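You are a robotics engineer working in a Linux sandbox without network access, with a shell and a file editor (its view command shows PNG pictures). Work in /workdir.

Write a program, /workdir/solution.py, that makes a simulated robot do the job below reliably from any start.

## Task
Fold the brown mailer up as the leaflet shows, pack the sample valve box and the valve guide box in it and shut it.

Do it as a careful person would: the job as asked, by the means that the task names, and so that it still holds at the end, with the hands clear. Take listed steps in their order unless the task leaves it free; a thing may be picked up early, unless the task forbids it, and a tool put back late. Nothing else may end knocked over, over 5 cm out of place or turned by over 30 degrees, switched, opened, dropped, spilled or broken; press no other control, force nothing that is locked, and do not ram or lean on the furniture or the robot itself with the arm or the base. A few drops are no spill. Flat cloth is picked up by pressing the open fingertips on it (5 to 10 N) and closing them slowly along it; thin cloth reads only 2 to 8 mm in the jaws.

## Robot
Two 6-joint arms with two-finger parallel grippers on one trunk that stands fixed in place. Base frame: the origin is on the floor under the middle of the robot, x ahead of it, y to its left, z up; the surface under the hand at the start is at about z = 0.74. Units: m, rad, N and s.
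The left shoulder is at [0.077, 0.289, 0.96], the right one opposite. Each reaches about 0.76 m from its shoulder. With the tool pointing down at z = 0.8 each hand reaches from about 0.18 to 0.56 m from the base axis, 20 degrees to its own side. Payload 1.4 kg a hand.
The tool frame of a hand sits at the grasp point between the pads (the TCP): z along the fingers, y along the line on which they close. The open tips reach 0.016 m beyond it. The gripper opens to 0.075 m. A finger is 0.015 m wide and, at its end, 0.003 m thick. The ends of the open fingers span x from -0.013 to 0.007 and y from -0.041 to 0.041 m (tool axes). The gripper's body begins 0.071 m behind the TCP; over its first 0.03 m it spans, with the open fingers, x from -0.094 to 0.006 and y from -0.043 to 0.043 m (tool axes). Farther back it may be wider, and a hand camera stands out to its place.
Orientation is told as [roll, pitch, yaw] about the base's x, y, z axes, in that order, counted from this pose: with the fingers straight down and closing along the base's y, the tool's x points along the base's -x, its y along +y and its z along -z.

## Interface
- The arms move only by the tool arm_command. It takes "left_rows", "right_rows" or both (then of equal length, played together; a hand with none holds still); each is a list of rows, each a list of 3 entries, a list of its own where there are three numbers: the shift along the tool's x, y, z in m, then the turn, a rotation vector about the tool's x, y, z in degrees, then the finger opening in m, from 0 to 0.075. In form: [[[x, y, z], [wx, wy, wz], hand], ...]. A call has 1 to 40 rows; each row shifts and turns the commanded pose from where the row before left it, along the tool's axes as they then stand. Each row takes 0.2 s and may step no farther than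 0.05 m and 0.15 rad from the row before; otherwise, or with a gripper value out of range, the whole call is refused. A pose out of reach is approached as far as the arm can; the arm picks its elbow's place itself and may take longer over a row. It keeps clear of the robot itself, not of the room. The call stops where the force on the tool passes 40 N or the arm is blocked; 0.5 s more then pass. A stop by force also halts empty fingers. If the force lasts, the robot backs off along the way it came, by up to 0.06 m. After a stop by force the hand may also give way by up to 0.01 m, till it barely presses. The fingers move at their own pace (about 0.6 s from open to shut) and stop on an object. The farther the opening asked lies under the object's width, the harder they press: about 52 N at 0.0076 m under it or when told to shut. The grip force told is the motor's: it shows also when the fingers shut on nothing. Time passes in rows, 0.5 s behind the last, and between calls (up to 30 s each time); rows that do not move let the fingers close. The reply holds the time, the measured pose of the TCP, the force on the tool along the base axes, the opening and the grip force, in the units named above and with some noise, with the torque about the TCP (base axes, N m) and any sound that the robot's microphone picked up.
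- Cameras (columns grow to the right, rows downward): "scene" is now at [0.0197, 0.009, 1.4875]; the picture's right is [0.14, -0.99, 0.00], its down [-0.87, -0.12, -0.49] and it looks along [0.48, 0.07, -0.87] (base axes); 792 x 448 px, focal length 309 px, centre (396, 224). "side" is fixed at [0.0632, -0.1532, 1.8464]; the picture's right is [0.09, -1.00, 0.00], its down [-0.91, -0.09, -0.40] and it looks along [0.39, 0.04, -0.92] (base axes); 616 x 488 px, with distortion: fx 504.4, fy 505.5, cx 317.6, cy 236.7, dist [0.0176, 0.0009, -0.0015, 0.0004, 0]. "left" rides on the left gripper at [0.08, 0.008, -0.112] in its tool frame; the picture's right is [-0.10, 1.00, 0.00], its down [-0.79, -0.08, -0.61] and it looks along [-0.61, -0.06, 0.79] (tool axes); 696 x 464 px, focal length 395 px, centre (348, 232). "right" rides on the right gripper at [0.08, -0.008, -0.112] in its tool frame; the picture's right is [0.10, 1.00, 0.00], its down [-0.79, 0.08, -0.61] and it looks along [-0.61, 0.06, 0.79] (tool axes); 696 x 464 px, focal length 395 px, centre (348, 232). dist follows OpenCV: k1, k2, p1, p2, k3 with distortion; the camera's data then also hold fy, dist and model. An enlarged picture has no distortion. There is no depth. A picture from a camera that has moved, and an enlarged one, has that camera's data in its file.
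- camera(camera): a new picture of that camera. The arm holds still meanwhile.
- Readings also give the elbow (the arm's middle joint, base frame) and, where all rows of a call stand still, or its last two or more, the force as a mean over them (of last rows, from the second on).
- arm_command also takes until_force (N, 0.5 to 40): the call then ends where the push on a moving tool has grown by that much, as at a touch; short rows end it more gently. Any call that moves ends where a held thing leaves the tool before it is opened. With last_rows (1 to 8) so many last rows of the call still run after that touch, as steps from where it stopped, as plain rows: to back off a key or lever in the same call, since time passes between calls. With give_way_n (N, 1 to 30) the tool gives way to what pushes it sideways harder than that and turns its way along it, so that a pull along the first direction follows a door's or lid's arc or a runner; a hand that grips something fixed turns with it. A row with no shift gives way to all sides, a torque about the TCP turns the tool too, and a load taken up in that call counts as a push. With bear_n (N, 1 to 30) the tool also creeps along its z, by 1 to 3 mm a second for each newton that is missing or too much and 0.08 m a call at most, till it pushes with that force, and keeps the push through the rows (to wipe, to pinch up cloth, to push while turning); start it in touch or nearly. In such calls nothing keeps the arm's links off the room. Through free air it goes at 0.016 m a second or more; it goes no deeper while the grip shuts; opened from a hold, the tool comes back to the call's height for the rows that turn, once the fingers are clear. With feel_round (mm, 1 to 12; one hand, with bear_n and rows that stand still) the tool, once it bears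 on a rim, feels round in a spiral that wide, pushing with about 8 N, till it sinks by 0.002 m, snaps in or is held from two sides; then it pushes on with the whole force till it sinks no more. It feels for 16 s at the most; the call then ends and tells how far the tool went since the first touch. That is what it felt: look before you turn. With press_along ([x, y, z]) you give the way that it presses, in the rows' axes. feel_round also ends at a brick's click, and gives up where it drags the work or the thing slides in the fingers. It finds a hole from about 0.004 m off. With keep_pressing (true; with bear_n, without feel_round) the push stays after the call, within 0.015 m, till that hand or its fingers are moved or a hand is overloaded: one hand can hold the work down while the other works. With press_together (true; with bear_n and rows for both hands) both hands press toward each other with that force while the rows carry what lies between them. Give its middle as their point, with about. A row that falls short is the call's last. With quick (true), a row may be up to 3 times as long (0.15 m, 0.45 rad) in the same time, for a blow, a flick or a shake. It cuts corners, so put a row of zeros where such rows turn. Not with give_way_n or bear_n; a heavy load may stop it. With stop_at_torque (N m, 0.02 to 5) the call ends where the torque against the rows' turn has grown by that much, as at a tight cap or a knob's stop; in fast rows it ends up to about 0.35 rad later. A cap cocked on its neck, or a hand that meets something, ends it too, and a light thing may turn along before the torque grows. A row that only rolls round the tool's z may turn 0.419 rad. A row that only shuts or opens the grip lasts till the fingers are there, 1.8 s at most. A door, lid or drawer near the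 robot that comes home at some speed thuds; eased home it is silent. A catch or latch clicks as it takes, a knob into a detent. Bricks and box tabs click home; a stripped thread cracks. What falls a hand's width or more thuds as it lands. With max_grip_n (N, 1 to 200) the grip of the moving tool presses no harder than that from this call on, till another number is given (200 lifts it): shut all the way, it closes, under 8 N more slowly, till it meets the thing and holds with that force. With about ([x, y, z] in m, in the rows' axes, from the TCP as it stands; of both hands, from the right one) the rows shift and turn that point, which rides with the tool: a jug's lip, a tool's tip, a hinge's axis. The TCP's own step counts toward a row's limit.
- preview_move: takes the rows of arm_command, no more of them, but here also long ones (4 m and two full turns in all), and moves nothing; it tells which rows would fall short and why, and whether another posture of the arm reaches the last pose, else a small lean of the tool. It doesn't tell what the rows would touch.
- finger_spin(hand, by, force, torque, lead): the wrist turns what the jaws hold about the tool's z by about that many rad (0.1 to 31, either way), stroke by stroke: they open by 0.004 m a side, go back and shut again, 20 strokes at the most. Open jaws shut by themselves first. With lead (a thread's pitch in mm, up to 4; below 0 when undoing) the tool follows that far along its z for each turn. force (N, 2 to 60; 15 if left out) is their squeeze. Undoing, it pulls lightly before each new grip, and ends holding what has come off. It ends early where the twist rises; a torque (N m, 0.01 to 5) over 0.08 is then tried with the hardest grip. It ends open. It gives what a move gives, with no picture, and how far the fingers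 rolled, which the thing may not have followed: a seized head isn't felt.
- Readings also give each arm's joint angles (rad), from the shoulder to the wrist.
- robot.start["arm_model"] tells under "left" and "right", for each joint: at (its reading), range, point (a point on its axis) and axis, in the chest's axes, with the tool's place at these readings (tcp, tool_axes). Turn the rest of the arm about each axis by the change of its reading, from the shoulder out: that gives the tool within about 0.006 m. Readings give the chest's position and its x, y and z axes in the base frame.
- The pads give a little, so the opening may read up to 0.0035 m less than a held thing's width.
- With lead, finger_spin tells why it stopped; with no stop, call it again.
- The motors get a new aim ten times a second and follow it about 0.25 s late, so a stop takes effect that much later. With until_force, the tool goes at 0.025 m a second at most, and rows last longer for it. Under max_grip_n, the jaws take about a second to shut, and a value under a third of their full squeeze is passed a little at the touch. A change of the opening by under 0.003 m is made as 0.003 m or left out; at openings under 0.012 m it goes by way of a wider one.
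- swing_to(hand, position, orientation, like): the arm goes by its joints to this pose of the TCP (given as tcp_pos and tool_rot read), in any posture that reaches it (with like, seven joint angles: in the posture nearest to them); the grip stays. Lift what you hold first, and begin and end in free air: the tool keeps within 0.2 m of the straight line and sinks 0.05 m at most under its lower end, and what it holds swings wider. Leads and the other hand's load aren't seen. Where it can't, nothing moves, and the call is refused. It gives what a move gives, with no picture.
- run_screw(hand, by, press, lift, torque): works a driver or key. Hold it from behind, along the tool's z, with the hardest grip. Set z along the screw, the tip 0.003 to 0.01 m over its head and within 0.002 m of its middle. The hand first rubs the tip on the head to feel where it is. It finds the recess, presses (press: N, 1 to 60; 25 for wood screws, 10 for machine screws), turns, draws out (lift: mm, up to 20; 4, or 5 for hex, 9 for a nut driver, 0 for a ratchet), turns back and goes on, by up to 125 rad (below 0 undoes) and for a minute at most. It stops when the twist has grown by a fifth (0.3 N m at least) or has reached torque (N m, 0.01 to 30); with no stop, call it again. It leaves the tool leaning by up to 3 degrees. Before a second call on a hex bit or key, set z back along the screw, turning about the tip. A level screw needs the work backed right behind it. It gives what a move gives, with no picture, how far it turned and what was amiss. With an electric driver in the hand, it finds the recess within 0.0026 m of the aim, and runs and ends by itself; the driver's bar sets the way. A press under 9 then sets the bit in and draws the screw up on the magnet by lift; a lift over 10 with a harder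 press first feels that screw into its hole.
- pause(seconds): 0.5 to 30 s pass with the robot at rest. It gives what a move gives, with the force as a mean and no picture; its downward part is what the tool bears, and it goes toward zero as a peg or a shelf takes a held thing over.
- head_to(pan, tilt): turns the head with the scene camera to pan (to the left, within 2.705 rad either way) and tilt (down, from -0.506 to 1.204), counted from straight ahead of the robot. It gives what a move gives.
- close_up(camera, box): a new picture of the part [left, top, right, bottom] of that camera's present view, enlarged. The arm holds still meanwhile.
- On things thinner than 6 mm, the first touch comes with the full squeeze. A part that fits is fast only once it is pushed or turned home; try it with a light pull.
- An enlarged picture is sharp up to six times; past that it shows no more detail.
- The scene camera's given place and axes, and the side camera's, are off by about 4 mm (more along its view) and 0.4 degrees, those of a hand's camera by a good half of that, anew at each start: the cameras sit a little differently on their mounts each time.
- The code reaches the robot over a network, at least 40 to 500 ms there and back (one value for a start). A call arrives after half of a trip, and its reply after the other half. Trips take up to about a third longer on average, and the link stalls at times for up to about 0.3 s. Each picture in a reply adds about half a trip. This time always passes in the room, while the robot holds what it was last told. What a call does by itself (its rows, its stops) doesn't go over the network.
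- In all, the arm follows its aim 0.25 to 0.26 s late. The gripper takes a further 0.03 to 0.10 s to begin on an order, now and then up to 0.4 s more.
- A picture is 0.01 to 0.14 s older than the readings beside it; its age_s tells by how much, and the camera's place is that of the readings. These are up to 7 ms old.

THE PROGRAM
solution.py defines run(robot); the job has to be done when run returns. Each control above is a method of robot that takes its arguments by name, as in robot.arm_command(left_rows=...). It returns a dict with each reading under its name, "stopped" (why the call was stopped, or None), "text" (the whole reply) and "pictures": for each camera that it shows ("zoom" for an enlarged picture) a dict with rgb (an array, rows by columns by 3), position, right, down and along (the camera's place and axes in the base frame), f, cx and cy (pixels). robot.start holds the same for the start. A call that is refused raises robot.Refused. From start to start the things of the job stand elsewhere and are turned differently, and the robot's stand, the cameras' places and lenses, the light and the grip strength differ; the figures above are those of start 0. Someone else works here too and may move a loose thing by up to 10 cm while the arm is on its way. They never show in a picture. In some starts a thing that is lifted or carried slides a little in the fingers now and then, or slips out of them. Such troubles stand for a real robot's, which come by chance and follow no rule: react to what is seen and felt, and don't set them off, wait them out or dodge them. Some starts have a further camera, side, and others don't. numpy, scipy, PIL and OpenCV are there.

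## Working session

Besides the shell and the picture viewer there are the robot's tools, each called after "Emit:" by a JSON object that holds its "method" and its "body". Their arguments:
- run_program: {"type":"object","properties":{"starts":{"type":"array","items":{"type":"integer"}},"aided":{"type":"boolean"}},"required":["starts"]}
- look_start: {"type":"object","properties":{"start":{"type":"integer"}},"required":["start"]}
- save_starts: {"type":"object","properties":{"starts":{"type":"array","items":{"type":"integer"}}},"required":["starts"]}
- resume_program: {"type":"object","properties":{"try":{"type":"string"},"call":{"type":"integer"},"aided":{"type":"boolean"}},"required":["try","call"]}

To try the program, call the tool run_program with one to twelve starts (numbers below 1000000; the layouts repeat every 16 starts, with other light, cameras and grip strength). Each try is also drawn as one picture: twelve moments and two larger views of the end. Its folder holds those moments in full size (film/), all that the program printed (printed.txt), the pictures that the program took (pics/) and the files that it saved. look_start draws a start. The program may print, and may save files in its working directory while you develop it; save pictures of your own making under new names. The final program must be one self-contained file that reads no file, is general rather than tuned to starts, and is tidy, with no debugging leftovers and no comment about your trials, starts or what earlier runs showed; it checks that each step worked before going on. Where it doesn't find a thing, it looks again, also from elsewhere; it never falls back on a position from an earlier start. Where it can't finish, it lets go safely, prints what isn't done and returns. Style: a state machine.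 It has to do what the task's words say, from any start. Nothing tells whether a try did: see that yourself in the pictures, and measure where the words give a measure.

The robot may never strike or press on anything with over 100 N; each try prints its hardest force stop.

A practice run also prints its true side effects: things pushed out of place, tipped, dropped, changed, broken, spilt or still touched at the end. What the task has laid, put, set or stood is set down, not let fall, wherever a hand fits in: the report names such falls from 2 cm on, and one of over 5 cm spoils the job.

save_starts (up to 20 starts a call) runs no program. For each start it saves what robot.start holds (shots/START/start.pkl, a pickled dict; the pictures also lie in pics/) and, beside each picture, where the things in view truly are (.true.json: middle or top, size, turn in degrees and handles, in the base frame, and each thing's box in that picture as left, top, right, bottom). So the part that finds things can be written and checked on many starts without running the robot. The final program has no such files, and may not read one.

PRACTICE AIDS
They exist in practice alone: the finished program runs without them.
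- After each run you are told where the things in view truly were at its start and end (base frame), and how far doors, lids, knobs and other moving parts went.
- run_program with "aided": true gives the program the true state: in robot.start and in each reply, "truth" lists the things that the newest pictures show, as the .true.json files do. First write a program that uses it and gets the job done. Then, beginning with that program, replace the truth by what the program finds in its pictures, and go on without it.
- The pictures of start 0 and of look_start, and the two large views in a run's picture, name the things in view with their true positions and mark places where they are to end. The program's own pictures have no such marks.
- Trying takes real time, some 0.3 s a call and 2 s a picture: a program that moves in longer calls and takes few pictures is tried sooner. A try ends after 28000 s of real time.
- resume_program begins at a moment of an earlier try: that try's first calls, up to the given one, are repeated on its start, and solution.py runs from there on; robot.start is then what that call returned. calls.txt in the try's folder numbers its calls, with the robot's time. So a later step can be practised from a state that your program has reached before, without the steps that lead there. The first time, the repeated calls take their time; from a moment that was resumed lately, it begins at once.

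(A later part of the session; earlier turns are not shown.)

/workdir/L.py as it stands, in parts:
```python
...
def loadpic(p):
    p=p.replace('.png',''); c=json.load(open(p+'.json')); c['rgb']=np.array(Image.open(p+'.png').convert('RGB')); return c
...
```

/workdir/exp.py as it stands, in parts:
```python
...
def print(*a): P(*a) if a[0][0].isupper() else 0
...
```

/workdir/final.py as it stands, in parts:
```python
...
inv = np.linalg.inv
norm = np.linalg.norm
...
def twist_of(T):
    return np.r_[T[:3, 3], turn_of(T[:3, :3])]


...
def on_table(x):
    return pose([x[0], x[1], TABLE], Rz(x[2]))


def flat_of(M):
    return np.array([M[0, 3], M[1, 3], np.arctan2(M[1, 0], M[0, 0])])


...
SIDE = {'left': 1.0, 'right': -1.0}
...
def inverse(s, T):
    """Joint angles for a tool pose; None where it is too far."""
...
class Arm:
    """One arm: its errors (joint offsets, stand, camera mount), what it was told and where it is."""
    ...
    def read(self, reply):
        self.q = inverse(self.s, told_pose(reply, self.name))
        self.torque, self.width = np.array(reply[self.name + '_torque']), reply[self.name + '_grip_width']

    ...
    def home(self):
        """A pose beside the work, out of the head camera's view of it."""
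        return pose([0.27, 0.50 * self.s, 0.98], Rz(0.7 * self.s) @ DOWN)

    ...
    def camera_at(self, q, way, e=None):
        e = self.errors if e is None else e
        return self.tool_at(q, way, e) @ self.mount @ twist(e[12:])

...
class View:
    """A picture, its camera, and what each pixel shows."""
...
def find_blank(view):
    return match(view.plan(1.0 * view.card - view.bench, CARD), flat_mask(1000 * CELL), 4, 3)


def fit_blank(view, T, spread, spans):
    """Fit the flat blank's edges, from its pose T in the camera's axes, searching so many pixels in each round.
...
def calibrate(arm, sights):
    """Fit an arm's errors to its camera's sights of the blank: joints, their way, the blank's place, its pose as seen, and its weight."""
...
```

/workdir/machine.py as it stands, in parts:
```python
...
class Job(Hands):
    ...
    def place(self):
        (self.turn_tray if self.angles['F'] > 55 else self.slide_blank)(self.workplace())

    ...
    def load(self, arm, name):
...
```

```bash
cd /workdir && cat vis.py
```

```text
# ---------------------------------------------------------------- the mailer and the two boxes

X, Y, UP = np.eye(3)
BLUE, ORANGE = 'sample valve box', 'valve guide box'
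SIZES = {BLUE: np.array([0.125, 0.036, 0.034]), ORANGE: np.array([0.070, 0.042, 0.020])}
CORNERS = np.array(list(itertools.product((-0.5, 0.5), repeat=3)))
CARD = 0.003


def arc(x, y, r, start, end, count):
    return [(x + r * np.cos(a), y + r * np.sin(a)) for a in rad(np.linspace(start, end, count))]


def mirrored(points, sx, sy=1):
    return [(sx * x, sy * y) for x, y in points[::sx * sy]]


def symmetric(points):
    return points + mirrored(points, -1)


def mailer_panels():
    """For each panel: what it hangs on, a point of its hinge, the hinge's axis, and its outline on the flat blank in mm.

    The origin is the middle of the base, x points to the right and y to the lid. F and B are the front and back wall,
    L the lid and T its tuck flap. On the left (l) and right (r): FE and BE the ears, O, T and I the outer wall, its top
    and the inner wall, W the lid's wing."""
    panels = {'base': (None, None, None, symmetric([(93.2, -56.5), (93.2, 56.5)])),
              'F': ('base', (0, -56.5), (-1, 0), symmetric(arc(0, -119.5, 11, 75, 0, 3) + [(90, -119.5), (90, -56.5)])),
              'B': ('base', (0, 56.5), (1, 0), symmetric([(90, 56.5), (90, 119.5)])),
              'L': ('B', (0, 119.5), (1, 0), symmetric([(82, 119.5), (82, 229.1)])),
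              'T': ('L', (0, 229.1), (1, 0), symmetric([(77, 229.1)] + arc(54, 262, 23, 0, 90, 5)))}
    ear = [(90, 59.7), (138, 59.7), (141.5, 63.5), (141.5, 101), (117, 115.5), (90, 117.3)]
    for key, s in (('r', 1), ('l', -1)):
        for name, parent, outline in (
                ('FE', 'F', mirrored(ear, 1, -1)), ('BE', 'B', ear),
                ('O', 'base', [(93.2, -56.5), (98, -57.8), (156.4, -57.8), (156.4, 57.8), (98, 57.8), (93.2, 56.5)]),
                ('T', key + 'O', [(156.4, -54.3), (163.1, -54), (163.1, 54), (156.4, 54.3)]),
                ('I', key + 'T', [(163.1, -54), (223.4, -50.7), (223.4, 50.7), (163.1, 54)]),
                ('W', 'L', [(82, 121.5), (91, 122.5), (101, 127), (112, 135.5), (124, 149.5), (135.5, 168), (135.5, 203), (82, 222)])):
            panels[key + name] = (parent, (s * outline[0][0], 0), (0, -s), mirrored(outline, s))
    return panels


PANELS = mailer_panels()
OUTLINES = {name: np.array([[x, y, 1.5] for x, y in panel[3]]) / 1000 for name, panel in PANELS.items()}
SLOTS = [[(x + a, y + b) for a, b in ((-2.3, -11.7), (-2.3, 11.7), (2.3, 11.7), (2.3, -11.7))] for x in (86.5, -86.5) for y in (29.5, -29.5)]


def frames(angles):
    """The pose of each panel in the mailer's axes, with the hinges at these angles in degrees."""
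    places = {'base': np.eye(4)}
    for name, (parent, point, axis, _) in list(PANELS.items())[1:]:
        R, p = turn(np.r_[axis, 0] * rad(angles.get(name, 0))), np.r_[point, 1.5] / 1000
        places[name] = places[parent] @ pose(p - R @ p, R)
    return places


def flat_mask(cell):
    """The flat blank, drawn in cells of so many mm."""
    mask = np.zeros((int(640 / cell),) * 2, np.uint8)
    for panel in PANELS.values():
        cv2.fillPoly(mask, [np.round((np.array(panel[3]) + 320) / cell * 16 - 8).astype(np.int32)], 1, shift=4)
    return mask


def flat_edges():
    """Points along the flat blank's cut edges, and their outward normals."""
    mask, found = flat_mask(0.5), []
    for outline in [panel[3] for panel in PANELS.values()] + SLOTS:
        for a, b in zip(np.array(outline), np.roll(outline, -1, 0)):
            length, along = norm(b - a), unit(b - a)
            count, normal = max(1, int((length - 3) / 4)) * (length >= 4), np.array([along[1], -along[0]])
            for k in range(count):
                p = a + along * (1.5 + (k + 0.5) / count * (length - 3))
                column, row = ((p + 3.5 * normal + 320) / 0.5).astype(int)
                at_tab = abs(p[0]) > 223 and 16 < abs(p[1]) < 43
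                if (outline in SLOTS or not mask[row, column]) and not at_tab:
                    found.append([*p / 1000, CARD, *normal, 0])
    return np.hsplit(np.array(found), 2)


EDGES, EDGE_NORMALS = flat_edges()

# ---------------------------------------------------------------- seeing


class View:
    """A picture, its camera, and what each pixel shows."""

    def __init__(self, picture, mounting=np.eye(4)):
        axes = Rotation.from_matrix(np.column_stack([picture[k] for k in ('right', 'down', 'along')])).as_matrix()
        self.place = pose(picture['position'], axes) @ mounting
        self.f, self.centre = picture['f'], np.array([picture['cx'], picture['cy']]) - 0.5
        self.red, g, b = cv2.split(cv2.GaussianBlur(picture['rgb'].astype(np.float32), (0, 0), 0.8) + 2)
        self.shape, self.light = g.shape, np.log(self.red + g)
        # Hues count from the bench's green, which takes out the camera's colour cast.
        u, v = np.log(self.red / g), np.log(b / g)
        green = (u < -0.2) & (u > -0.6) & (v < 0) & (v > -0.4) & (g > 40)
        u, v = (u - np.median(u[green]), v - np.median(v[green])) if green.sum() > 500 else (u + 0.37, v + 0.19)
        lit = g > 16
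        self.bench = lit & (u < 0.24) & (u > -0.25) & (abs(v) < 0.17)
        self.card = lit & (u > 0.33) & (u < 0.85) & (v < 0.02) & (v > -0.6)
        self.blue = lit & (u < 0.25) & (v > 0.42)
        self.orange = lit & (u > 0.74) & (v < -0.2)
        self.white = (abs(u - 0.37) < 0.15) & (v > 0.04) & (v < 0.35) & (g > 1.1 * np.median(g[self.bench] if self.bench.any() else g))

    def project(self, points):
        """Pixels of points in the camera's axes."""
        return self.centre + self.f * points[..., :2] / np.maximum(points[..., 2:], 1e-3)

    def pixels(self, points):
        return self.project(apply(inv(self.place), points))

    def point(self, pixel, height):
        """What a pixel shows at some height over the bench."""
        ray = self.place[:3, :3] @ [*(pixel - self.centre) / self.f, 1]
        return self.place[:3, 3] + ray * (TABLE + height - self.place[2, 3]) / ray[2]

    def plan(self, image, height):
        """An image laid out on the cells of the bench's plan."""
        return sample(image, self.pixels(PLAN + UP * height))


CELL = 0.005
PLAN = np.stack(np.broadcast_arrays(*np.meshgrid(np.arange(0, 1, CELL), np.arange(-0.8, 0.8, CELL)), TABLE), -1)


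def sample(image, pixels):
    return cv2.remap(image.astype(np.float32), pixels.astype(np.float32), None, cv2.INTER_LINEAR)


def fill(image, corners, value):
    cv2.fillPoly(image, [np.round(np.clip(corners, -2000, 3000) * 16).astype(np.int32)], value, shift=4)


def match(evidence, shape, rim, step):
    """Where on the plan a shape with so many cells of free rim fits best, turned by steps of degrees, and how well (up to 1)."""
    template = 2.0 * shape - cv2.dilate(shape, np.ones((2 * rim + 1,) * 2))
    size, options = len(shape), []
    padded = np.pad(evidence.astype(np.float32), (size // 2, size // 2 - 1))
    for degrees in range(0, 360, step):
        turned = cv2.warpAffine(template.astype(np.float32), cv2.getRotationMatrix2D((size / 2 - 0.5,) * 2, -degrees, 1), (size, size))
        _, score, _, (column, row) = cv2.minMaxLoc(cv2.matchTemplate(padded, turned, cv2.TM_CCORR))
        options.append((score / abs(template).sum(), *PLAN[row, column, :2] - CELL / 2, rad(degrees)))
    score, *place = max(options)
    return on_table(place), score


def descend(cost, x, steps, rounds=5):
    """Lower a cost by trying each number a step up and down, with ever smaller steps."""
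    x, least = np.array(x, float), cost(x)
    for scale in 0.5 ** np.arange(rounds):
        for _ in range(8):
            before = least
            for step in np.diag(steps) * scale:
                for sign in (1, -1):
                    while (tried := cost(x + sign * step)) < least:
                        x, least = x + sign * step, tried
            if least == before:
                break
    return x, least


def creep(cost, x, steps):
    """Lower a cost by changing all numbers together, which also follows a slanting valley."""
    return minimize(cost, x, method='Nelder-Mead', options={'initial_simplex': np.vstack([x, x + np.diag(steps)]), 'maxfev': 150}).x


def find_blank(view):
    return match(view.plan(1.0 * view.card - view.bench, CARD), flat_mask(1000 * CELL), 4, 3)


def fit_blank(view, T, spread, spans):
    """Fit the flat blank's edges, from its pose T in the camera's axes, searching so many pixels in each round.

    Gives the pose, the weight that the picture lends it, and the number of edge points that agree."""
    first, prior = T, np.diag(np.repeat(spread, 3) ** -2.0)
    for span in spans:
        points = apply(T, EDGES)
        pixels = view.project(points)
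        along = view.project(apply(T, EDGES + np.cross(UP, EDGE_NORMALS) / 1000)) - pixels
        across = along[:, ::-1] * [1, -1] / (norm(along, axis=1)[:, None] + 1e-9)
        across *= np.sign(np.sum(across * (view.project(apply(T, EDGES + EDGE_NORMALS / 1000)) - pixels), 1))[:, None]
        offsets, out = np.arange(-span, span + 1.0), across[:, None]
        line = pixels[:, None] + offsets[:, None] * out
        inner, outer = sample(view.red, line - out), sample(view.red, line + out)
        shade = (3 + view.f * 0.0035 / np.maximum(points[:, 2], 0.04))[:, None, None]
        border = (sample(view.card, line - 3 * out) > 0.6) & (np.maximum(*(sample(view.bench, line + d * out) for d in (3, shade))) > 0.5)
        drop = inner - outer
        score = drop * border / (inner + 20) * (1 - 0.4 * (offsets / span) ** 2)
        rows, best = np.arange(len(score)), np.clip(score.argmax(1), 1, 2 * span - 1)
        a, b, c = (drop[rows, best + k] for k in (-1, 0, 1))
        seen = pixels + across * (offsets[best] + np.clip(0.5 * (a - c) / np.minimum(a - 2 * b + c, -1e-6), -1, 1))[:, None]
        good = (score[rows, best] > 0.08) & (points[:, 2] > 0.04)
        if good.sum() < 12:
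            return first, np.zeros((6, 6)), 0
        points, across, seen = points[good], across[good], seen[good]
        for k in range(4):
            miss, *nudged = (np.sum((view.project(points + d) - seen) * across, 1) for d in np.vstack([0 * X, np.eye(3) * 1e-5]))
            slope = (np.transpose(nudged) - miss[:, None]) / 1e-5
            J, scale = np.hstack([slope, np.cross(points, slope)]), max(0.6, span / (3 + 2 * k))
            trust = (1 + (miss / scale) ** 2) ** -(1 + k // 2) / (3 * scale) ** 2
            weight = J.T @ (J * trust[:, None])
            step = twist(-np.linalg.solve(weight + prior, J.T @ (trust * miss) + prior @ twist_of(T @ inv(first))))
            T, points = step @ T, apply(step, points)
    return T, weight, int((abs(miss) < 1.5).sum())


def calibrate(arm, sights):
    """Fit an arm's errors to its camera's sights of the blank: joints, their way, the blank's place, its pose as seen, and its weight."""
    noise = np.diag(np.repeat([0.0005, 0.002], 3) ** 2)
    roots = [np.linalg.cholesky(inv(inv(sight[4] + np.eye(6)) + noise)).T for sight in sights]

    def misfit(errors):
        misses = [root @ twist_of(inv(arm.camera_at(q, way, errors)) @ M @ inv(T)) for (q, way, M, T, _), root in zip(sights, roots)]
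        return np.concatenate(misses + [errors / arm.SPREAD])
    arm.errors = least_squares(misfit, arm.errors, x_scale=0.01, loss='soft_l1', f_scale=2.5).x


def paint(view, M, angles):
    """An image that numbers the panels of the mailer as the camera sees them."""
    image, places, slabs = np.zeros(view.shape, np.uint8), frames(angles), []
    for number, name in enumerate(PANELS, 1):
        if name.endswith('E') and angles.get(name[0] + 'O', 0) > 70:
            continue
        T = inv(view.place) @ M @ places[name]
        middle = apply(T, OUTLINES[name])
        nearer = T[:3, 2] * CARD / 2 * -np.sign(T[:3, 2] @ middle[0])
        slabs.append((norm(middle.mean(0)) + (name == 'base'), number, view.project(middle + nearer), view.project(middle - nearer)))
    for _, number, near, far in sorted(slabs, key=lambda slab: -slab[0]):
        fill(image, cv2.convexHull(np.vstack([near, far]).astype(np.float32))[:, 0], len(PANELS) + 1)
        fill(image, near, number)
    return image


# How well the mailer fits a picture: the pixels in which the outlines disagree, these less a reward for an even shade
# on each panel, and their share of the mailer's area.
Rating = namedtuple('Rating', 'astray cost share')


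def likeness(view):
    """A function that rates a place and angles of the mailer against a picture."""
    solid = cv2.morphologyEx(view.card.astype(np.uint8), cv2.MORPH_OPEN, np.ones((9, 9)))
    patches = cv2.connectedComponents(solid)[1]
    largest = (patches == 1 + np.bincount(patches.ravel(), minlength=2)[1:].argmax()).astype(np.uint8)
    card = np.flatnonzero(view.card & (cv2.dilate(largest, np.ones((5, 5))) > 0))
    light = view.light.ravel()[card] - np.median(view.light.ravel()[card] if len(card) else 0)
    bench = cv2.bitwise_not(view.bench.astype(np.uint8) * 255)

    def rate(M, angles):
        image = paint(view, M, angles)
        numbers = image.ravel()[card]
        counts, sums = np.bincount(numbers, minlength=1), np.bincount(numbers, light, 1)
        astray = np.count_nonzero(image > bench) + counts[0]
        return Rating(astray, astray - np.sum(sums ** 2 / (counts + 30)), (astray + 1) / (np.count_nonzero(image) + 1))
    return rate


def fit_mailer(view, M, angles, choices):
    """Fit the mailer to a picture. choices lists groups of rival angles; the first angle of each group is then measured finely.

    Gives the place, the angles, and the share of the mailer's area in which the outlines disagree."""
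    rate, place = likeness(view), flat_of(M)
    for steps in ([0.016, 0.016, 0.12], [0.003, 0.003, 0.02]):
        place = descend(lambda x: rate(on_table(x), angles).cost, place, steps, 3)[0]
        for group in choices:
            angles = min([angles] + [{**angles, **rival} for rival in group], key=lambda a: rate(on_table(place), a).cost)
    names = sorted({next(iter(group[0])) for group in choices})
    rough, steps = [angles[name] for name in names], np.array([0.0016, 0.0016, 0.012] + [4] * len(names))

    def shape(x):
        return on_table(x[:3]), {**angles, **dict(zip(names, x[3:]))}

    def cost(x, kind='cost'):
        return getattr(rate(*shape(x)), kind) + 0.2 * np.sum((x[3:] - rough) ** 2)
    x = creep(partial(cost, kind='astray'), np.r_[place, rough], 2 * steps)
    x = creep(cost, creep(cost, descend(cost, x, steps, 3)[0], -1.5 * steps), steps)
    return *shape(x), rate(*shape(x)).share


def find_mailer(view, M, angles):
    """Where on the bench the mailer's outline, as it would look at M, fits best, and how well."""
    outline = view.plan(paint(view, M, angles) > 0, 0) > 0.5
    cells = (apply(M, np.dstack([*np.meshgrid(*[np.arange(-63.5, 64) * CELL] * 2), np.zeros((128, 128))])) - PLAN[0, 0])[..., :2] / CELL
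    return match(view.plan(1.0 * view.card - view.bench, 0), (sample(outline, cells) > 0.5).astype(np.uint8), 4, 5)


def box_evidence(view, name):
    return 1.0 * (view.blue if name == BLUE else view.orange) + view.white - view.bench - (view.card & ~view.orange)


def find_box(view, name):
    """Where on the bench a box is likeliest to lie, and how sure that is."""
    size, shape = SIZES[name], np.zeros((36, 36), np.uint8)
    fill(shape, 17.5 + np.array(symmetric([(1, -1), (1, 1)])) * size[:2] / CELL / 2, 1)
    colour = cv2.dilate(view.plan(view.blue if name == BLUE else view.orange, size[2] / 2), np.ones((13, 13)))
    T, score = match(view.plan(box_evidence(view, name), size[2] / 2) * (colour > 0.5), shape, 4, 10)
    return raised(T, size[2] / 2), score


def hull(view, pixels):
    image = np.zeros(view.shape, np.uint8)
    if len(pixels):
        fill(image, cv2.convexHull(pixels.astype(np.float32))[:, 0], 1)
    return image > 0


def silhouette(view, name, B):
    return hull(view, view.pixels(apply(B, CORNERS * SIZES[name])))


def fit_box(view, name, B):
    """Fit a box's outline to a picture, from its pose B. Gives the pose and the share of the outline that the box fills."""
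    evidence = box_evidence(view, name)

    def inside(x):
        return evidence[silhouette(view, name, raised(on_table(x), B[2, 3] - TABLE))]
    x = descend(lambda x: -inside(x).sum(), flat_of(B), [0.008, 0.008, 0.16], 6)[0]
    return raised(on_table(x), B[2, 3] - TABLE), inside(x).sum() / max(1, len(inside(x)))


def find_leaflet(view):
    """A block round the leaflet, which leans back from the line where its white board stands on the bench."""
    white = cv2.morphologyEx((view.plan(view.white, 0) > 0.5).astype(np.uint8), cv2.MORPH_OPEN, np.ones((2, 2)))
    bench = view.plan(view.bench, 0) > 0.5
    foot = PLAN[:, 5:][(white[:, 5:] > 0) & (white[:, 4:-1] == 0) & bench[:, 2:-3] & bench[:, :-5]]
    foot, best = foot[foot[:, 0] > 0.35], foot[:0]
    for a, b in np.random.default_rng(0).choice(foot, (400, 2)) if len(foot) else ():
        if norm(b - a) > 0.05:
            on_line = foot[(abs(np.cross(foot - a, unit(b - a))[:, 2]) < 0.006) & (norm(foot - (a + b) / 2, axis=1) < 0.24)]
            best = max(best, on_line, key=len)
    if len(best) < 25:
        return None
    middle = best.mean(0)
    along = np.linalg.svd(best - middle)[2][0]
    back = np.cross(along, UP) * np.sign(along[1])
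    low, high = np.percentile((best - middle) @ along, (1, 99))
    R = np.column_stack([back, np.cross(UP, back), UP]) @ Ry(rad(25))
    return pose(middle + along * (low + high) / 2 + R @ [0.06, 0, 0.15], R), [0.065, max(0.21, high - low) / 2 + 0.025, 0.155]
```

```bash
cd /workdir && cat dev.py tail.py exp_full.py mk.sh rs.sh lv.py lu.py L.py sm.sh
```

```text
import pickle,sys,time
np.set_printoptions(precision=3,suppress=True,linewidth=200)
def P(*a):
    with open('out.txt','a') as f: f.write(' '.join(map(str,a))+'\n')
class Spy:
    def __init__(s,robot,n=0,known=None): s.r=robot; s.n=n; s.start=robot.start; s.Refused=robot.Refused; s.known=known or {}; s.t=0; s.g=None; s.log=[]; s.note(robot.start); s.tag=''
    def note(s,r):
        for t in r.get('truth',[]): s.known[t['name']]=t
        s.truth=list(s.known.values())
    def __getattr__(s,k):
        f=getattr(s.r,k)
        def g(**kw):
            s.n+=1; s.tag=where(); r=f(**kw); s.note(r); s.t=r.get('t',s.t)
            for a in r:
                if a in('stopped','text','t','taken','truth','pictures','chest position','chest axes','head pan, tilt','stops so far') or a.startswith('left') or a.startswith('right') or 'times' in a: continue
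                if a=='heard' and str(r[a]).count('click')==0 and 'thud' not in str(r[a]) and 'crack' not in str(r[a]): continue
                P('  ~',s.n,s.tag,a[:40],str(r[a])[:60])
            if s.g is not None and 'left_tcp_pos' in r:
                h={}
                for n,a in s.g.arms.items(): h[n]=(a.tool_at(inverse(a.s,told_pose(r,n)),a.way),r[n+'_grip_width'],a.goal(),r[n+'_wrist_force'],r[n+'_finger_force'])
                pickle.dump(dict(n=s.n,hands=h,truth=s.truth,M=s.g.M,boxes=dict(s.g.boxes),tag=s.tag,t=s.t,raw={n:(inverse(a.s,a.told),inverse(a.s,told_pose(r,n)),r[n+'_wrist_force'],r[n+'_torque']) for n,a in s.g.arms.items()}),open('log.pkl','ab'))
            return r
        return g
SHORT={'front wall':'F','back wall':'B','lid':'L','tuck flap':'T','front ear':'FE','back ear':'BE','outer wall':'O','wall top':'T','inner wall':'I','lid wing':'W'}
def truth_angles(tr):
    o={}
    for t in tr:
        if 'now' in t:
            n=t['name'][13:]; p=''
            for w in('left ','right '):
                if n.startswith(w): p=w[0]; n=n[len(w):]
            o[p+SHORT.get(n,n)]=t['now']
    return o
def truth_M(tr):
    t=[t for t in tr if t['name']=='brown mailer']
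    return on_table([*t[0]['centre'][:2],rad(t[0]['yaw'])]) if t else None
def truth_boxes(tr): return {t['name']:pose(t['centre'],Rz(rad(t['yaw']))) for t in tr if t['name'] in('sample valve box','valve guide box')}
def angs(tr,only=None):
    o=['%s=%.0f'%kv for kv in sorted(truth_angles(tr).items()) if abs(kv[1])>1.5 and (only is None or kv[0] in only)]
    return ' '.join(o+['M(%d %d %d)%d/%d'%(t['centre'][0]*1e3,t['centre'][1]*1e3,t['centre'][2]*1e3-741,t['yaw'],t['tilt']) for t in tr if t['name']=='brown mailer'])
def where():
    f=sys._getframe(2); o=[]
    while f:
        n=f.f_code.co_name
        if n in vars(Hands) or n in('travel','see_box','see_blank','see_mailer','learn_arm'): o.append(n)
        f=f.f_back
    return '<'.join(o[:3])
def save(g,tag):
    r=g.robot; d={k:v for k,v in g.__dict__.items() if k not in('arms','left','right','robot','reply','wide')}; d['pan']=None
    pickle.dump((r.n,r.known,d,{n:a.__dict__ for n,a in g.arms.items()}),open('st_%s.pkl'%tag,'wb'))
def load(robot,run,tag):
    n,known,d,arms=pickle.load(open('/workdir/runs/%s/st_%s.pkl'%(run,tag),'rb')); g=Dev.__new__(Dev); g.__dict__.update(d); g.robot=Spy(robot,n,known); g.arms={}; g.reply=robot.start
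    for k,v in arms.items(): a=Arm.__new__(Arm); a.beyond=BEYOND; a.__dict__.update(v); g.arms[k]=a
    g.left,g.right=g.arms['left'],g.arms['right']; g.robot.g=g; g.tries=Counter()
    if isinstance(g.packed,set): g.packed={k:pose([0.02,0.025,0.013]) for k in g.packed}
    return g
def fresh(robot):
    g=Dev(Spy(robot)); g.robot.g=g; return g
CHEAT=False; MAXTRY=99
def fmt(a): return ' '.join('%s=%.0f'%kv for kv in a.items() if abs(kv[1])>1.5)
def dM(A,B): return '(%.0f %.0f %.1f)'%tuple(flat_of(inv(A)@B)*[1e3,1e3,57.3])
class Dev(Job):
    shift=np.eye(4)
    def enlarged(g,points):
        v=Job.enlarged(g,points); g.zoomed=g.robot.n; return v
    def see_blank(g):
        Job.see_blank(g); T=truth_M(g.robot.truth)
        if T is not None: g.shift=g.M@inv(T)
    def see_mailer(g,choices):
        T=truth_M(g.robot.truth); prior=(g.M,dict(g.angles))
        try: Job.see_mailer(g,choices)
        except Stuck:
            if not CHEAT: raise
            P('   vision stuck')
        if T is None: return
        T=g.shift@truth_M(g.robot.truth); ta=truth_angles(g.robot.truth)
        pickle.dump(dict(n=g.zoomed,prior=prior,choices=choices,M=T,angles=ta,mounting=g.mounting,boxes={k:g.shift@v for k,v in truth_boxes(g.robot.truth).items()}),open('looks.pkl','ab'))
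        off={k:g.angles[k]-v for k,v in ta.items() if k in g.angles and abs(g.angles[k]-v)>5}
        P('   vis',dM(T,g.M),fmt(off))
        if CHEAT: g.M=T; g.angles={k:(lambda v:v*(abs(v)>1.5))(ta.get(k,0)) for k in PANELS}
    def approach(g,arm,T,grip=None):
        g.travel(arm,T,grip); a=likeness(g.mailer_view())(g.M,g.angles).share
        if a>0.045: P('   approach',where(),'%.2f'%a)
        if a>0.08: raise Stuck('the mailer is no longer where it was seen')
    def see_lid(g,arm,choices):
        try: Job.see_lid(g,arm,choices)
        finally: P('   lid',fmt({k:g.angles[k] for k in 'LT'}),angs(g.robot.truth,['L','T']))
    def see_box(g,name):
        Job.see_box(g,name); T=truth_boxes(g.robot.truth).get(name)
        if T is not None: P('   box',name[:6],dM(g.shift@T,g.boxes[name]),'at',T[:3,3]) if stride(pose((g.shift@T)[:3,3]),pose(g.boxes[name][:3,3]),0.004,1)>1 else 0
    def attempt(g,action):
        try: action()
        except (Stuck,g.robot.Refused) as e:
            import traceback; P('  BROKE',g.robot.n,str(e)[:130],'<'.join(f.name for f in traceback.extract_tb(e.__traceback__)[1:5])); return False
        return True
    def step(g,state):
        n=g.robot.n; save(g,n); before=truth_angles(g.robot.truth)
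        if getattr(g,'until','') and g.until in state.task or g.tries[state.task]>MAXTRY: raise SystemExit
        ok=Job.step(g,state); now=truth_angles(g.robot.truth) or g.angles; before=before or getattr(g,'seen',{}); g.seen=dict(now)
        P('%d %s: %s %s t%d'%(n,state.task[:28],' '.join('%s=%.0f'%(k,v) for k,v in now.items() if abs(v-before.get(k,0))>2.5),'(%.0f %.0f %.0f)'%tuple(flat_of(g.M)*[1e3,1e3,57.3]) if g.M is not None else '',g.robot.t)); return ok
    def survey(g):
        Job.survey(g); t=[t for t in g.robot.truth if 'leaflet' in t['name']]
        P('   leaflet',flat_of(g.leaflet[0]),'%.2f'%g.leaflet[1][1],[(x['centre'][:2],x['yaw']) for x in t])
_run=run
def run(robot):
    import traceback
    try: _run(robot)
    except SystemExit: P('until')
    except Exception as e: P('EXC',type(e).__name__,str(e)[:200],[(f.name,f.lineno) for f in traceback.extract_tb(e.__traceback__)][1:7])
CHEAT=False
def print(*a): P(*a) if a[0][0].isupper() else 0
def run(robot): fresh(robot).run()
cd /workdir; cat core.py vis.py eyes.py job.py machine.py > final.py; cat final.py dev.py ${1:-exp.py} tail.py > solution.py; python3 -c "import ast;ast.parse(open('solution.py').read())"
# sh rs.sh RUN CALL [until] [cheat]
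cd /workdir; cat > exp.py <<F
CHEAT=${4:-True}
def print(*a): P(*a) if a[0][0].isupper() else 0
def run(robot):
    g=load(robot,'$1',$2); g.until='$3'; g.run()
F
sh mk.sh
import sys,pickle
exec(open('/workdir/L.py').read())
def logs(d):
    f=open(d+'/log.pkl','rb'); o=[]
    while True:
        try: o.append(pickle.load(f))
        except EOFError: return o
if __name__=='__main__':
    import subprocess
    d=subprocess.check_output(['sh','last.sh']).decode().strip() if sys.argv[1]=='-' else sorted(glob.glob('/workdir/runs/'+sys.argv[1].replace('_','_start')))[-1]
    if sys.argv[2][0]=='r':
        eye=eval(sys.argv[2][1:] or '(-650,-450,450)'); E={e['n']:e for e in logs(d)}; ims=[]
        for n in map(int,sys.argv[3:]):
            e=E[max(k for k in E if k<=n)]; h={k:v[:2] for k,v in e['hands'].items()}; an=truth_angles(e['truth'])
            ims.append(render(h,e['M'],an,eye=eye,size=(420,320),f=900,text='%d %s'%(e['n'],e['tag']))); print(e['n'],clearances(h,e['M'],an))
        sheet(ims,3); sys.exit()
    a,b=int(sys.argv[2]),int(sys.argv[3]); only=sys.argv[4].split(',') if len(sys.argv)>4 else None; hands=sys.argv[5] if len(sys.argv)>5 else 'lr'; M0=None
    def v(x): return ','.join('%d'%round(k) for k in x)
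    for e in logs(d):
        if a<=e['n']<=b and 'travel' not in e['tag']:
            s='%d %s'%(e['n'],e['tag'][:7]); Mi=inv(e['M'])
            for h,(T,w,G,F,ff) in e['hands'].items():
                if h[0] in hands and (abs(T[1,3])<0.47 or T[2,3]<0.95): s+=' %s(%s) e%s F%s w%.1f/%d'%(h[0].upper(),v(apply(Mi@T,[0,0,TIP])*1000),v(Mi[:3,:3]@(T-G)[:3,3]*1000),v(Mi[:3,:3]@F),w*1000,ff)
            t=[t for t in e['truth'] if t['name']=='brown mailer']; Mt=truth_M(e['truth']); M0=Mt if M0 is None else M0
            an=truth_angles(e['truth']); print(s,' '.join('%s=%.0f'%(k,an[k]) for k in only or an if k in an and (only or abs(an[k])>1.5)),'M',v(flat_of(inv(M0)@Mt)*[1e3,1e3,57.3]),'^%d'%t[0]['tilt'] if t[0]['tilt'] else '')
exec(open('/workdir/lv.py').read().split("if __name__")[0])
d=glob.glob('/workdir/runs/'+sys.argv[1].replace('_','_start'))[0]; a,b=int(sys.argv[2]),int(sys.argv[3]); hands=sys.argv[4]
v=lambda x: ','.join('%d'%round(k) for k in x)
for e in logs(d):
    if a<=e['n']<=b:
        s='%d %s'%(e['n'],e['tag'][:14]); Mi=inv(e['M'])
        for h,(T,w,G,F,ff) in e['hands'].items():
            if h[0] in hands: s+=' %s(%s) e%s F%s w%.1f/%d q%s'%(h[0].upper(),v(apply(Mi@T,[0,0,TIP])*1000),v(Mi[:3,:3]@(T-G)[:3,3]*1000),v(Mi[:3,:3]@F),w*1000,ff,np.round(e['raw'][h][1],2))
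        print(s)
from PIL import Image
import json,glob,time,sys
for _f in('final','dev','geo'): exec(open('/workdir/%s.py'%_f).read())
def loadpic(p):
    p=p.replace('.png',''); c=json.load(open(p+'.json')); c['rgb']=np.array(Image.open(p+'.png').convert('RGB')); return c
class R0: start={}; Refused=Exception
def ck(run,tag): return load(R0(),run,tag)
def over(c,v,M,ang):
    im=c['rgb'].copy(); l=paint(v,M,ang); e=(l!=np.roll(l,1,0))|(l!=np.roll(l,1,1)); im[e]=(255,0,255); return im
def cls(c,v):
    im=c['rgb']//4
    for m,col in((v.bench,(0,120,0)),(v.card,(200,160,100)),(v.white,(255,255,255)),(v.blue,(0,0,255)),(v.orange,(255,60,0))): im[m]=col
    return im
# sh sm.sh RUN : the unusual lines of each try
for d in runs/$1_*; do echo "== $d"; grep -v -E "left the tool|heard click|leaflet" $d/out.txt | awk '/^   vis/ {n=split($0,a,/[() ]+/); if (n<=6 && a[3]^2+a[4]^2<6) next} /^[0-9]+ / {k=$0; sub(/^[0-9]+ /,"",k); sub(/:.*/,"",k); if (k!=last && !bad && k !~ /^shut/) {last=k; next}; last=k; bad=0} /BROKE/ {bad=1} {print}' | cut -c1-${2:-190}; done
```

```bash
cd /workdir && cmp final.py solution.py; ls runs/064_start226 | head; ls runs/064_start226/pics | wc -l; head -c 1500 runs/064_start226/calls.txt; echo; sed -n 470,520p runs/064_start226/calls.txt | cut -c1-200; cat runs/064_start226/printed.txt | tail -12; cat runs/064_start226/pics/$(ls runs/064_start226/pics | grep left.json | head -2 | tail -1)
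```

```text
calls.txt
film
film.png
pics
printed.txt
solution.py
228
1 2.9 s arm_command
2 3.8 s swing_to
3 8.8 s arm_command
4 9.7 s swing_to
5 11.2 s head_to
6 11.4 s camera
7 11.8 s camera
8 12.3 s close_up
9 12.6 s camera
10 13.0 s close_up
11 13.4 s camera
12 13.8 s close_up
13 14.1 s camera
14 14.6 s close_up
15 23.9 s arm_command
16 25.1 s pause
17 25.4 s camera
18 30.9 s arm_command
19 32.1 s pause
20 32.4 s camera
21 39.3 s arm_command
22 40.5 s pause
23 40.7 s camera
24 44.9 s arm_command
25 46.1 s pause
26 46.3 s camera
27 51.3 s arm_command
28 51.5 s camera
29 52.0 s close_up
30 52.4 s camera
31 52.9 s close_up
32 61.7 s arm_command
33 62.9 s pause
34 63.1 s camera
35 67.3 s arm_command
36 68.5 s pause
37 68.7 s camera
38 77.8 s arm_command
39 79.3 s arm_command
40 80.5 s pause
41 80.7 s camera
42 83.5 s arm_command
43 84.7 s pause
44 84.9 s camera
45 91.1 s arm_command
46 91.3 s camera
47 91.8 s close_up
48 92.2 s camera
49 92.7 s close_up
50 93.0 s camera
51 93.4 s close_up
52 98.0 s arm_command
53 99.3 s arm_command
54 100.5 s pause
55 100.8 s camera
56 102.4 s arm_command
57 106.6 s arm_command
58 107.9 s arm_command
59 113.9 s arm_command
60 114.8 s arm_command
61 115.9 s arm_command
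62 116.8 s arm_command
63 117.8 s arm_command
64 118.7 s arm_command
65 120.5 s arm_command
66 122.0 s arm_command
67 124.1 s arm_command
68 126.9 s arm_command
69 127.1 s camera
70 127.6 s close_up
71 128.0 s camera
72 128.3 s close_up
73 132.5 s arm_command
74 133.8 s arm_command
75 135.0 s pause
76 135.3 s camera
77 136.9 s arm_command
78 141.1
470 1138.4 s arm_command
471 1142.6 s arm_command
472 1144.7 s arm_command
473 1146.0 s arm_command
474 1155.0 s arm_command
475 1156.7 s arm_command
476 1156.9 s close_up
477 1163.4 s arm_command
478 1163.7 s close_up
479 1164.9 s arm_command
480 1165.9 s arm_command
481 1167.0 s arm_command
482 1168.6 s arm_command
483 1170.0 s arm_command
484 1171.3 s arm_command
485 1172.7 s arm_command
486 1174.1 s arm_command
487 1175.7 s arm_command
488 1177.3 s arm_command
489 1178.8 s arm_command
490 1180.0 s arm_command
491 1181.3 s arm_command
492 1183.0 s arm_command
493 1184.4 s arm_command
494 1185.5 s arm_command
495 1186.6 s arm_command
496 1197.3 s pause
497 1200.1 s arm_command
498 1206.2 s arm_command
499 1207.2 s swing_to
500 1207.4 s close_up
501 1214.9 s arm_command
502 1216.1 s pause
503 1216.3 s camera
504 1223.7 s arm_command
505 1229.4 s arm_command
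506 1229.6 s close_up
507 1230.9 s arm_command
508 1234.1 s arm_command
509 1235.2 s arm_command
510 1237.1 s arm_command
511 1238.8 s arm_command
512 1240.2 s arm_command
513 1241.3 s arm_command
514 1242.5 s arm_command
515 1253.2 s pause
516 1255.9 s arm_command
517 1262.1 s arm_command
518 1262.3 s close_up
519 1270.0 s arm_command
520 1271.2 s pause
fold in the right ears
fold in the left ears
roll the right side wall home
roll the left side wall home
pack the valve guide box
pack the sample valve box
fold the tuck flap
fold the left wing of the lid
shut the lid
shut the lid
shut the lid
Not done: shut the lid
{"position": [0.3863, -0.0622, 0.9786], "right": [0.2866, -0.7851, -0.5491], "down": [-0.9464, -0.3212, -0.0347], "along": [-0.1491, 0.5295, -0.835], "f": 394.9, "cx": 348.0, "cy": 232.0, "age_s": 0.029}
```

```bash
cd /workdir && ls runs/064_start226/pics | grep png | tr '\n' ' '; cat geo.py | head -70; for s in 219 220 222; do echo $s; grep -n "pause" runs/064_start$s/calls.txt | tail -12 | tr '\n' ';'; echo; ls runs/064_start$s/pics | grep png | tail -14 | tr '\n' ' '; echo; done
```

```text
000_left.png 000_right.png 000_scene.png 000_side.png 007_scene.png 008_scene.png 009_zoom.png 010_scene.png 011_zoom.png 012_scene.png 013_zoom.png 014_scene.png 015_zoom.png 019_left.png 023_left.png 027_left.png 031_left.png 034_scene.png 035_zoom.png 036_scene.png 037_zoom.png 041_right.png 045_right.png 050_right.png 054_right.png 057_scene.png 058_zoom.png 059_scene.png 060_zoom.png 061_scene.png 062_zoom.png 067_left.png 085_scene.png 086_zoom.png 087_scene.png 088_zoom.png 093_right.png 108_scene.png 109_zoom.png 123_scene.png 124_zoom.png 136_scene.png 137_zoom.png 140_left.png 144_left.png 147_left.png 150_left.png 154_left.png 157_left.png 161_left.png 164_left.png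 166_scene.png 167_zoom.png 168_scene.png 169_zoom.png 172_right.png 176_right.png 179_right.png 182_right.png 186_right.png 189_right.png 192_right.png 196_right.png 198_scene.png 199_zoom.png 200_scene.png 201_zoom.png 203_zoom.png 220_zoom.png 222_zoom.png 238_zoom.png 240_zoom.png 253_zoom.png 256_zoom.png 271_zoom.png 275_zoom.png 283_zoom.png 286_zoom.png 306_zoom.png 308_zoom.png 330_zoom.png 332_zoom.png 368_zoom.png 370_zoom.png 400_zoom.png 401_scene.png 402_zoom.png 406_right.png 413_zoom.png 425_zoom.png 426_scene.png 427_zoom.png 428_zoom.png 429_scene.png 430_zoom.png 434_left.png 440_zoom.png 452_zoom.png 453_scene.png 454_zoom.png 455_zoom.png 457_zoom.png 496_zoom.png 499_zoom.png 527_zoom.png 530_zoom.png 552_zoom.png 555_left.png 559_zoom.png 571_zoom.png 574_left.png 577_zoom.png 590_zoom.png 593_left.png # offline geometry: clearances and rendering
from scipy.spatial import ConvexHull
def box(x0,x1,y0,y1,z0,z1): return np.array([[x,y,z] for x in(x0,x1) for y in(y0,y1) for z in(z0,z1)],float)
def capsule(a,b,r,n=8):
    a,b=np.array(a,float),np.array(b,float); d=unit(b-a); u=unit(np.cross(d,[.3,.5,.81])); v=np.cross(d,u)
    ring=np.array([u*np.cos(t)+v*np.sin(t) for t in np.arange(n)*2*np.pi/n])*r
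    return np.vstack([a+ring,b+ring])
SEC=[(15,-5,6.5,2.5),(-10,-27,7.3,6),(-25,-39,8,13),(-43,-55,8.6,21),(-55,-90,9,25),(-63,-90,9,25)]
class Piece:
    def __init__(s,name,V):
        s.name=name; s.V=V; h=ConvexHull(V); s.E=np.unique(h.equations.round(7),axis=0); s.F=h.simplices; s.N=h.equations[:,:3]
        ed={tuple(sorted((f[i],f[(i+1)%3]))) for f in s.F for i in range(3)}
        s.P=np.vstack([np.linspace(V[a],V[b],int(norm(V[a]-V[b])/0.008)+2) for a,b in ed])
def mk_hand():
    o=[]
    for sg in(1,-1):
        for k in range(len(SEC)-1):
            V=[[x,sg*y,z] for z,x0,x1,t in SEC[k:k+2] for x in(x0,x1) for y in(0,t)]
            o.append((Piece('tip' if k==0 else 'finger',np.array(V)/1000),sg))
    for n,V in(('body',box(-94,6,-43,43,-90,-63)),('motor',capsule((-44,0,-90),(-44,0,-150),29)),('cam',box(76,104,-22,22,-134,-106)),('stick',capsule((-20,0,-125),(80,0,-125),8)),('wrist',capsule((-44,0,-140),(-44,0,-200),36))):
        o.append((Piece(n,V/1000),0))
    return o
HANDP=mk_hand()
def hand_pieces(T,w,s=None,arm=True):
    o=[(p,T@pose([0,sg*w/2,0])) for p,sg in HANDP]
    q=inverse(s,T) if s and arm else None
    if q is not None:
        p,R,_=links(s,q)
        o+=[(Piece(n,capsule(a,b,r)),np.eye(4)) for n,a,b,r in(('j5',p[4]+R[:,0]*.035,p[4]+R[:,0]*.095,0.034),('j4',p[4],p[3]+unit(p[3]-p[4])*0.03,0.042),('fore',p[3],p[2],0.04),('upper',p[2],p[1],0.045))]
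    return o
def panel_pts(n,step=3):
    poly=np.array(PANELS[n][3],np.float32); lo,hi=poly.min(0),poly.max(0)
    g=[(x,y) for x in np.arange(lo[0],hi[0],step*2) for y in np.arange(lo[1],hi[1],step*2) if cv2.pointPolygonTest(poly,(float(x),float(y)),False)>=0]
    for a,b in zip(poly,np.roll(poly,-1,0)): g+=list(np.linspace(a,b,int(norm(a-b)/step)+2))
    return np.array([[*p,1.5] for p in g])/1000
PP={n:panel_pts(n) for n in PANELS}
def dist(piece,T,X):
    Y=apply(inv(T),X); return (Y@piece.E[:,:3].T+piece.E[:,3]).max(1).min()
PLATE=Piece('plate',box(-.15,.125,-.42,.42,.885,.90))
def clearances(hands,M,ang,limit=0.004):
    """hands: {name:(T,w)} -> {(hand,part,what):mm}"""
    out={}; Fr=frames(ang); W={n:apply(M@Fr[n],PP[n]) for n in PANELS}; hp={h:hand_pieces(T,w,SIDE[h]) for h,(T,w) in hands.items()}
    def note(k,d,lim=limit):
        if d<lim: out[k]=min(out.get(k,99),round(d*1000))
    for h,ps in hp.items():
        for p,T in ps:
            V=apply(T,p.V); lo,hi=V.min(0)-0.02,V.max(0)+0.02
            note((h[0],p.name,'table'),V[:,2].min()-TABLE)
            if lo[0]<0.16 and p.name!='upper': note((h[0],p.name,'plate'),dist(PLATE,np.eye(4),apply(T,p.P)),0.03)
            for n,X in W.items():
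                X=X[((X>lo)&(X<hi)).all(1)]
                if len(X): note((h[0],p.name,n),dist(p,T,X)-0.0015)
    if len(hp)==2:
        X=np.vstack([apply(T,p.P) for p,T in hp['left']])
        for p,T in hp['right']: note(('r',p.name,'LEFT'),dist(p,T,X),0.02)
    return out
def render(hands,M,ang,eye=(-300,-750,550),at=(0,20,60),f=1000,size=(520,400),extra=[],text='',arm=False):
    eye=apply(M,np.array(eye)/1000); at=apply(M,np.array(at)/1000); z=unit(at-eye); x=unit(np.cross(z,[0,0.001,1])); C=inv(pose(eye,np.column_stack([x,np.cross(z,x),z])))
    Wd,H=size; img=np.zeros((H,Wd,3),np.uint8); img[:]=(70,120,90); zb=np.zeros((H,Wd)); ids=np.zeros((H,Wd),int); cnt=[0]
    def face(V,col,n=None):
        X=apply(C,V)
        if X[:,2].min()<0.03: return
        uv=X[:,:2]/X[:,2:]*f+[Wd/2,H/2]; x0,y0=np.maximum(uv.min(0).astype(int),0); x1,y1=np.minimum(uv.max(0).astype(int)+2,[Wd,H])
        if x1<=x0 or y1<=y0: return
        m=np.zeros((y1-y0,x1-x0),np.uint8); cv2.fillPoly(m,[np.round((uv-[x0,y0])*16).astype(np.int32)],1,shift=4)
        nr=np.linalg.svd(X-X.mean(0))[2][2]; d=nr@X[0]
        if abs(d)<1e-5: return
        u,v=np.meshgrid((np.arange(x0,x1)-Wd/2)/f,(np.arange(y0,y1)-H/2)/f); iz=np.clip((nr[0]*u+nr[1]*v+nr[2])/d,1/X[:,2].max(),1/X[:,2].min())
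        k=(m>0)&(iz>zb[y0:y1,x0:x1]); zb[y0:y1,x0:x1][k]=iz[k]; img[y0:y1,x0:x1][k]=np.array(col)*(0.55+0.45*abs(nr@unit([.3,.6,.75]))); ids[y0:y1,x0:x1][k]=cnt[0]
    Fr=frames(ang)
219
337:337 784.2 s pause;430:430 1010.0 s pause;456:456 1068.0 s pause;493:493 1150.2 s pause;508:508 1182.0 s pause;535:535 1252.2 s pause;561:561 1317.8 s pause;567:567 1336.5 s pause;582:582 1374.7 s pause;587:587 1391.9 s pause;599:599 1426.0 s pause;604:604 1443.3 s pause;
527_zoom.png 529_zoom.png 567_zoom.png 570_zoom.png 596_zoom.png 598_zoom.png 620_zoom.png 623_left.png 626_zoom.png 641_zoom.png 644_left.png 647_zoom.png 658_zoom.png 661_left.png 
220
334:334 734.8 s pause;418:418 914.3 s pause;444:444 968.3 s pause;479:479 1049.0 s pause;494:494 1079.0 s pause;524:524 1143.0 s pause;552:552 1201.8 s pause;558:558 1219.8 s pause;571:571 1253.9 s pause;576:576 1270.1 s pause;589:589 1304.2 s pause;594:594 1320.5 s pause;
513_zoom.png 515_zoom.png 550_zoom.png 553_zoom.png 582_zoom.png 584_zoom.png 608_zoom.png 611_left.png 614_zoom.png 627_zoom.png 630_left.png 633_zoom.png 645_zoom.png 649_left.png 
222
331:331 743.3 s pause;419:419 928.2 s pause;445:445 984.0 s pause;481:481 1061.1 s pause;496:496 1091.8 s pause;522:522 1154.0 s pause;550:550 1214.5 s pause;556:556 1232.7 s pause;569:569 1268.2 s pause;574:574 1284.9 s pause;587:587 1319.9 s pause;592:592 1337.4 s pause;
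514_zoom.png 516_zoom.png 553_zoom.png 556_zoom.png 581_zoom.png 583_zoom.png 607_zoom.png 610_left.png 613_zoom.png 626_zoom.png 629_left.png 632_zoom.png 644_zoom.png 648_left.png 
```

```bash
cd /workdir && cat > rebuild.py <<'F'
# python3 rebuild.py 064_start226 : the arms' errors and the head camera's mounting, from the pictures of a plain run
exec(open('/workdir/L.py').read())
import os
d='/workdir/runs/'+sys.argv[1]; names=sorted(os.path.basename(p)[:-4] for p in glob.glob(d+'/pics/*.png') if not os.path.basename(p).startswith('000'))
kinds=[n[4:] for n in names]; start=pickle.load(open(glob.glob('/workdir/shots/*/start.pkl')[0],'rb'))
arms={n:Arm(n,start) for n in SIDE}; sights={n:[] for n in SIDE}; mounting=np.eye(4); M=None; groups=0
for i,(n,k) in enumerate(zip(names,kinds)):
    if k=='zoom' and kinds[i-1]=='scene':
        M1,sc=find_blank(View(loadpic(d+'/pics/'+names[i-1]),mounting)); view=View(loadpic(d+'/pics/'+n),mounting)
        if sc<0.6: continue
        seen,_,count=fit_blank(view,inv(view.place)@M1,(0.01,0.02),(20,12,8,6,4,3))
        if count>200: M=on_table(flat_of(view.place@seen)); mounting=mounting@inv(view.place)@M@inv(seen)
    if k in SIDE and (kinds[i-1]==k or kinds[i+1]==k):
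        arm=arms[k]; view=View(loadpic(d+'/pics/'+n)); q=inverse(arm.s,view.place@inv(arm.mount)); way=np.zeros(6)
        if sights[k] and kinds[i-1]==k: way=np.sign(q-sights[k][-1][0])
        else: way=np.sign(q-inverse(arm.s,arm.home()))
        view.place=arm.camera_at(q,way)
        search=((0.02,0.07),(40,28,18,10,6,4,4)) if len(sights[k])<4 else ((0.01,0.03),(20,12,6,4,4))
        seen,weight,points=fit_blank(view,inv(view.place)@M,*search)
        if points>60: sights[k].append((q,way,M,seen,weight)); calibrate(arm,sights[k])
    if len(sights['right'])>=9 and k=='zoom' and kinds[i-1]=='zoom': break
for k,a in arms.items():
    print(k,len(sights[k]),a.errors[:12].round(3),np.round([norm(twist_of(inv(a.camera_at(q,w))@M_@inv(T))[:3])*1000 for q,w,M_,T,_ in sights[k]],1))
pickle.dump(({k:a.errors for k,a in arms.items()},mounting,sights),open(d+'/rebuilt.pkl','wb'))
F
for s in 219 220 222 226 221; do python3 rebuild.py 064_start$s > /tmp/rb$s.txt 2>&1 & done; wait; cat /tmp/rb2*.txt; nproc; for s in 219 220 222; do echo $s; grep close_up runs/064_start$s/calls.txt | tail -8 | tr '\n' ';'; echo; done
```

```text
left 12 [-0.    -0.002  0.006 -0.023  0.008 -0.044  0.002 -0.003 -0.001  0.001 -0.011  0.   ] [1.3 2.5 1.3 0.3 0.6 0.7 1.  0.7 0.9 1.6 0.5 1.4]
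right 12 [-0.001  0.006 -0.011  0.01  -0.012 -0.051  0.007  0.001 -0.002 -0.002 -0.013 -0.   ] [0.8 0.5 0.6 0.5 0.9 0.6 0.5 0.8 0.7 0.7 1.5 0.3]
left 12 [ 0.    -0.001  0.003  0.038  0.009  0.018  0.011  0.001 -0.004  0.003 -0.012 -0.   ] [0.7 0.7 1.4 1.4 1.3 0.8 0.7 0.3 1.2 0.8 1.4 0.5]
right 12 [-0.001  0.013  0.007  0.011 -0.016 -0.007  0.007  0.002 -0.001 -0.005 -0.027 -0.   ] [1.1 1.2 0.2 0.4 0.4 0.2 0.6 0.5 0.6 0.8 1.  0.5]
left 12 [-0.001  0.005  0.005  0.057 -0.017 -0.019  0.02   0.    -0.004  0.005 -0.018  0.   ] [0.7 1.  1.  0.6 0.3 1.1 0.8 0.5 0.4 1.  0.3 0.2]
right 12 [ 0.005  0.004  0.007 -0.025  0.013 -0.046  0.003  0.003  0.001 -0.001 -0.018  0.   ] [0.7 0.5 0.1 0.3 0.3 0.5 0.4 0.6 0.7 0.6 0.2 0.7]
left 12 [ 0.004 -0.005 -0.004  0.039  0.002 -0.001  0.016 -0.007 -0.005 -0.    -0.007 -0.   ] [6.2 0.5 3.2 0.4 1.2 1.4 1.1 1.  1.3 0.8 0.6 0.5]
right 12 [-0.     0.001  0.003  0.016  0.007 -0.092  0.008 -0.002 -0.003 -0.001 -0.016 -0.   ] [2.  1.  1.3 1.5 0.5 0.9 0.1 0.9 1.5 0.2 0.9 0.6]
left 12 [-0.    -0.006 -0.005  0.06  -0.01  -0.031  0.015  0.005 -0.003  0.001 -0.001  0.   ] [0.9 0.6 1.6 1.2 1.  0.6 0.8 0.4 0.8 0.6 1.3 0.3]
right 12 [-0.005  0.006  0.01   0.031 -0.019 -0.014  0.011  0.003 -0.001 -0.005 -0.022 -0.   ] [0.9 0.5 1.3 0.4 0.2 1.  0.4 0.6 0.7 0.7 0.6 0.7]
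2
219
517 1217.0 s close_up;542 1276.5 s close_up;544 1283.4 s close_up;565 1327.8 s close_up;571 1349.7 s close_up;585 1383.9 s close_up;591 1404.3 s close_up;602 1435.3 s close_up;
220
503 1107.5 s close_up;531 1163.8 s close_up;533 1170.1 s close_up;556 1211.4 s close_up;562 1232.5 s close_up;574 1261.6 s close_up;580 1282.9 s close_up;592 1312.9 s close_up;
222
505 1121.1 s close_up;529 1175.1 s close_up;531 1181.6 s close_up;554 1224.2 s close_up;560 1245.8 s close_up;572 1277.2 s close_up;578 1297.0 s close_up;590 1328.7 s close_up;
```

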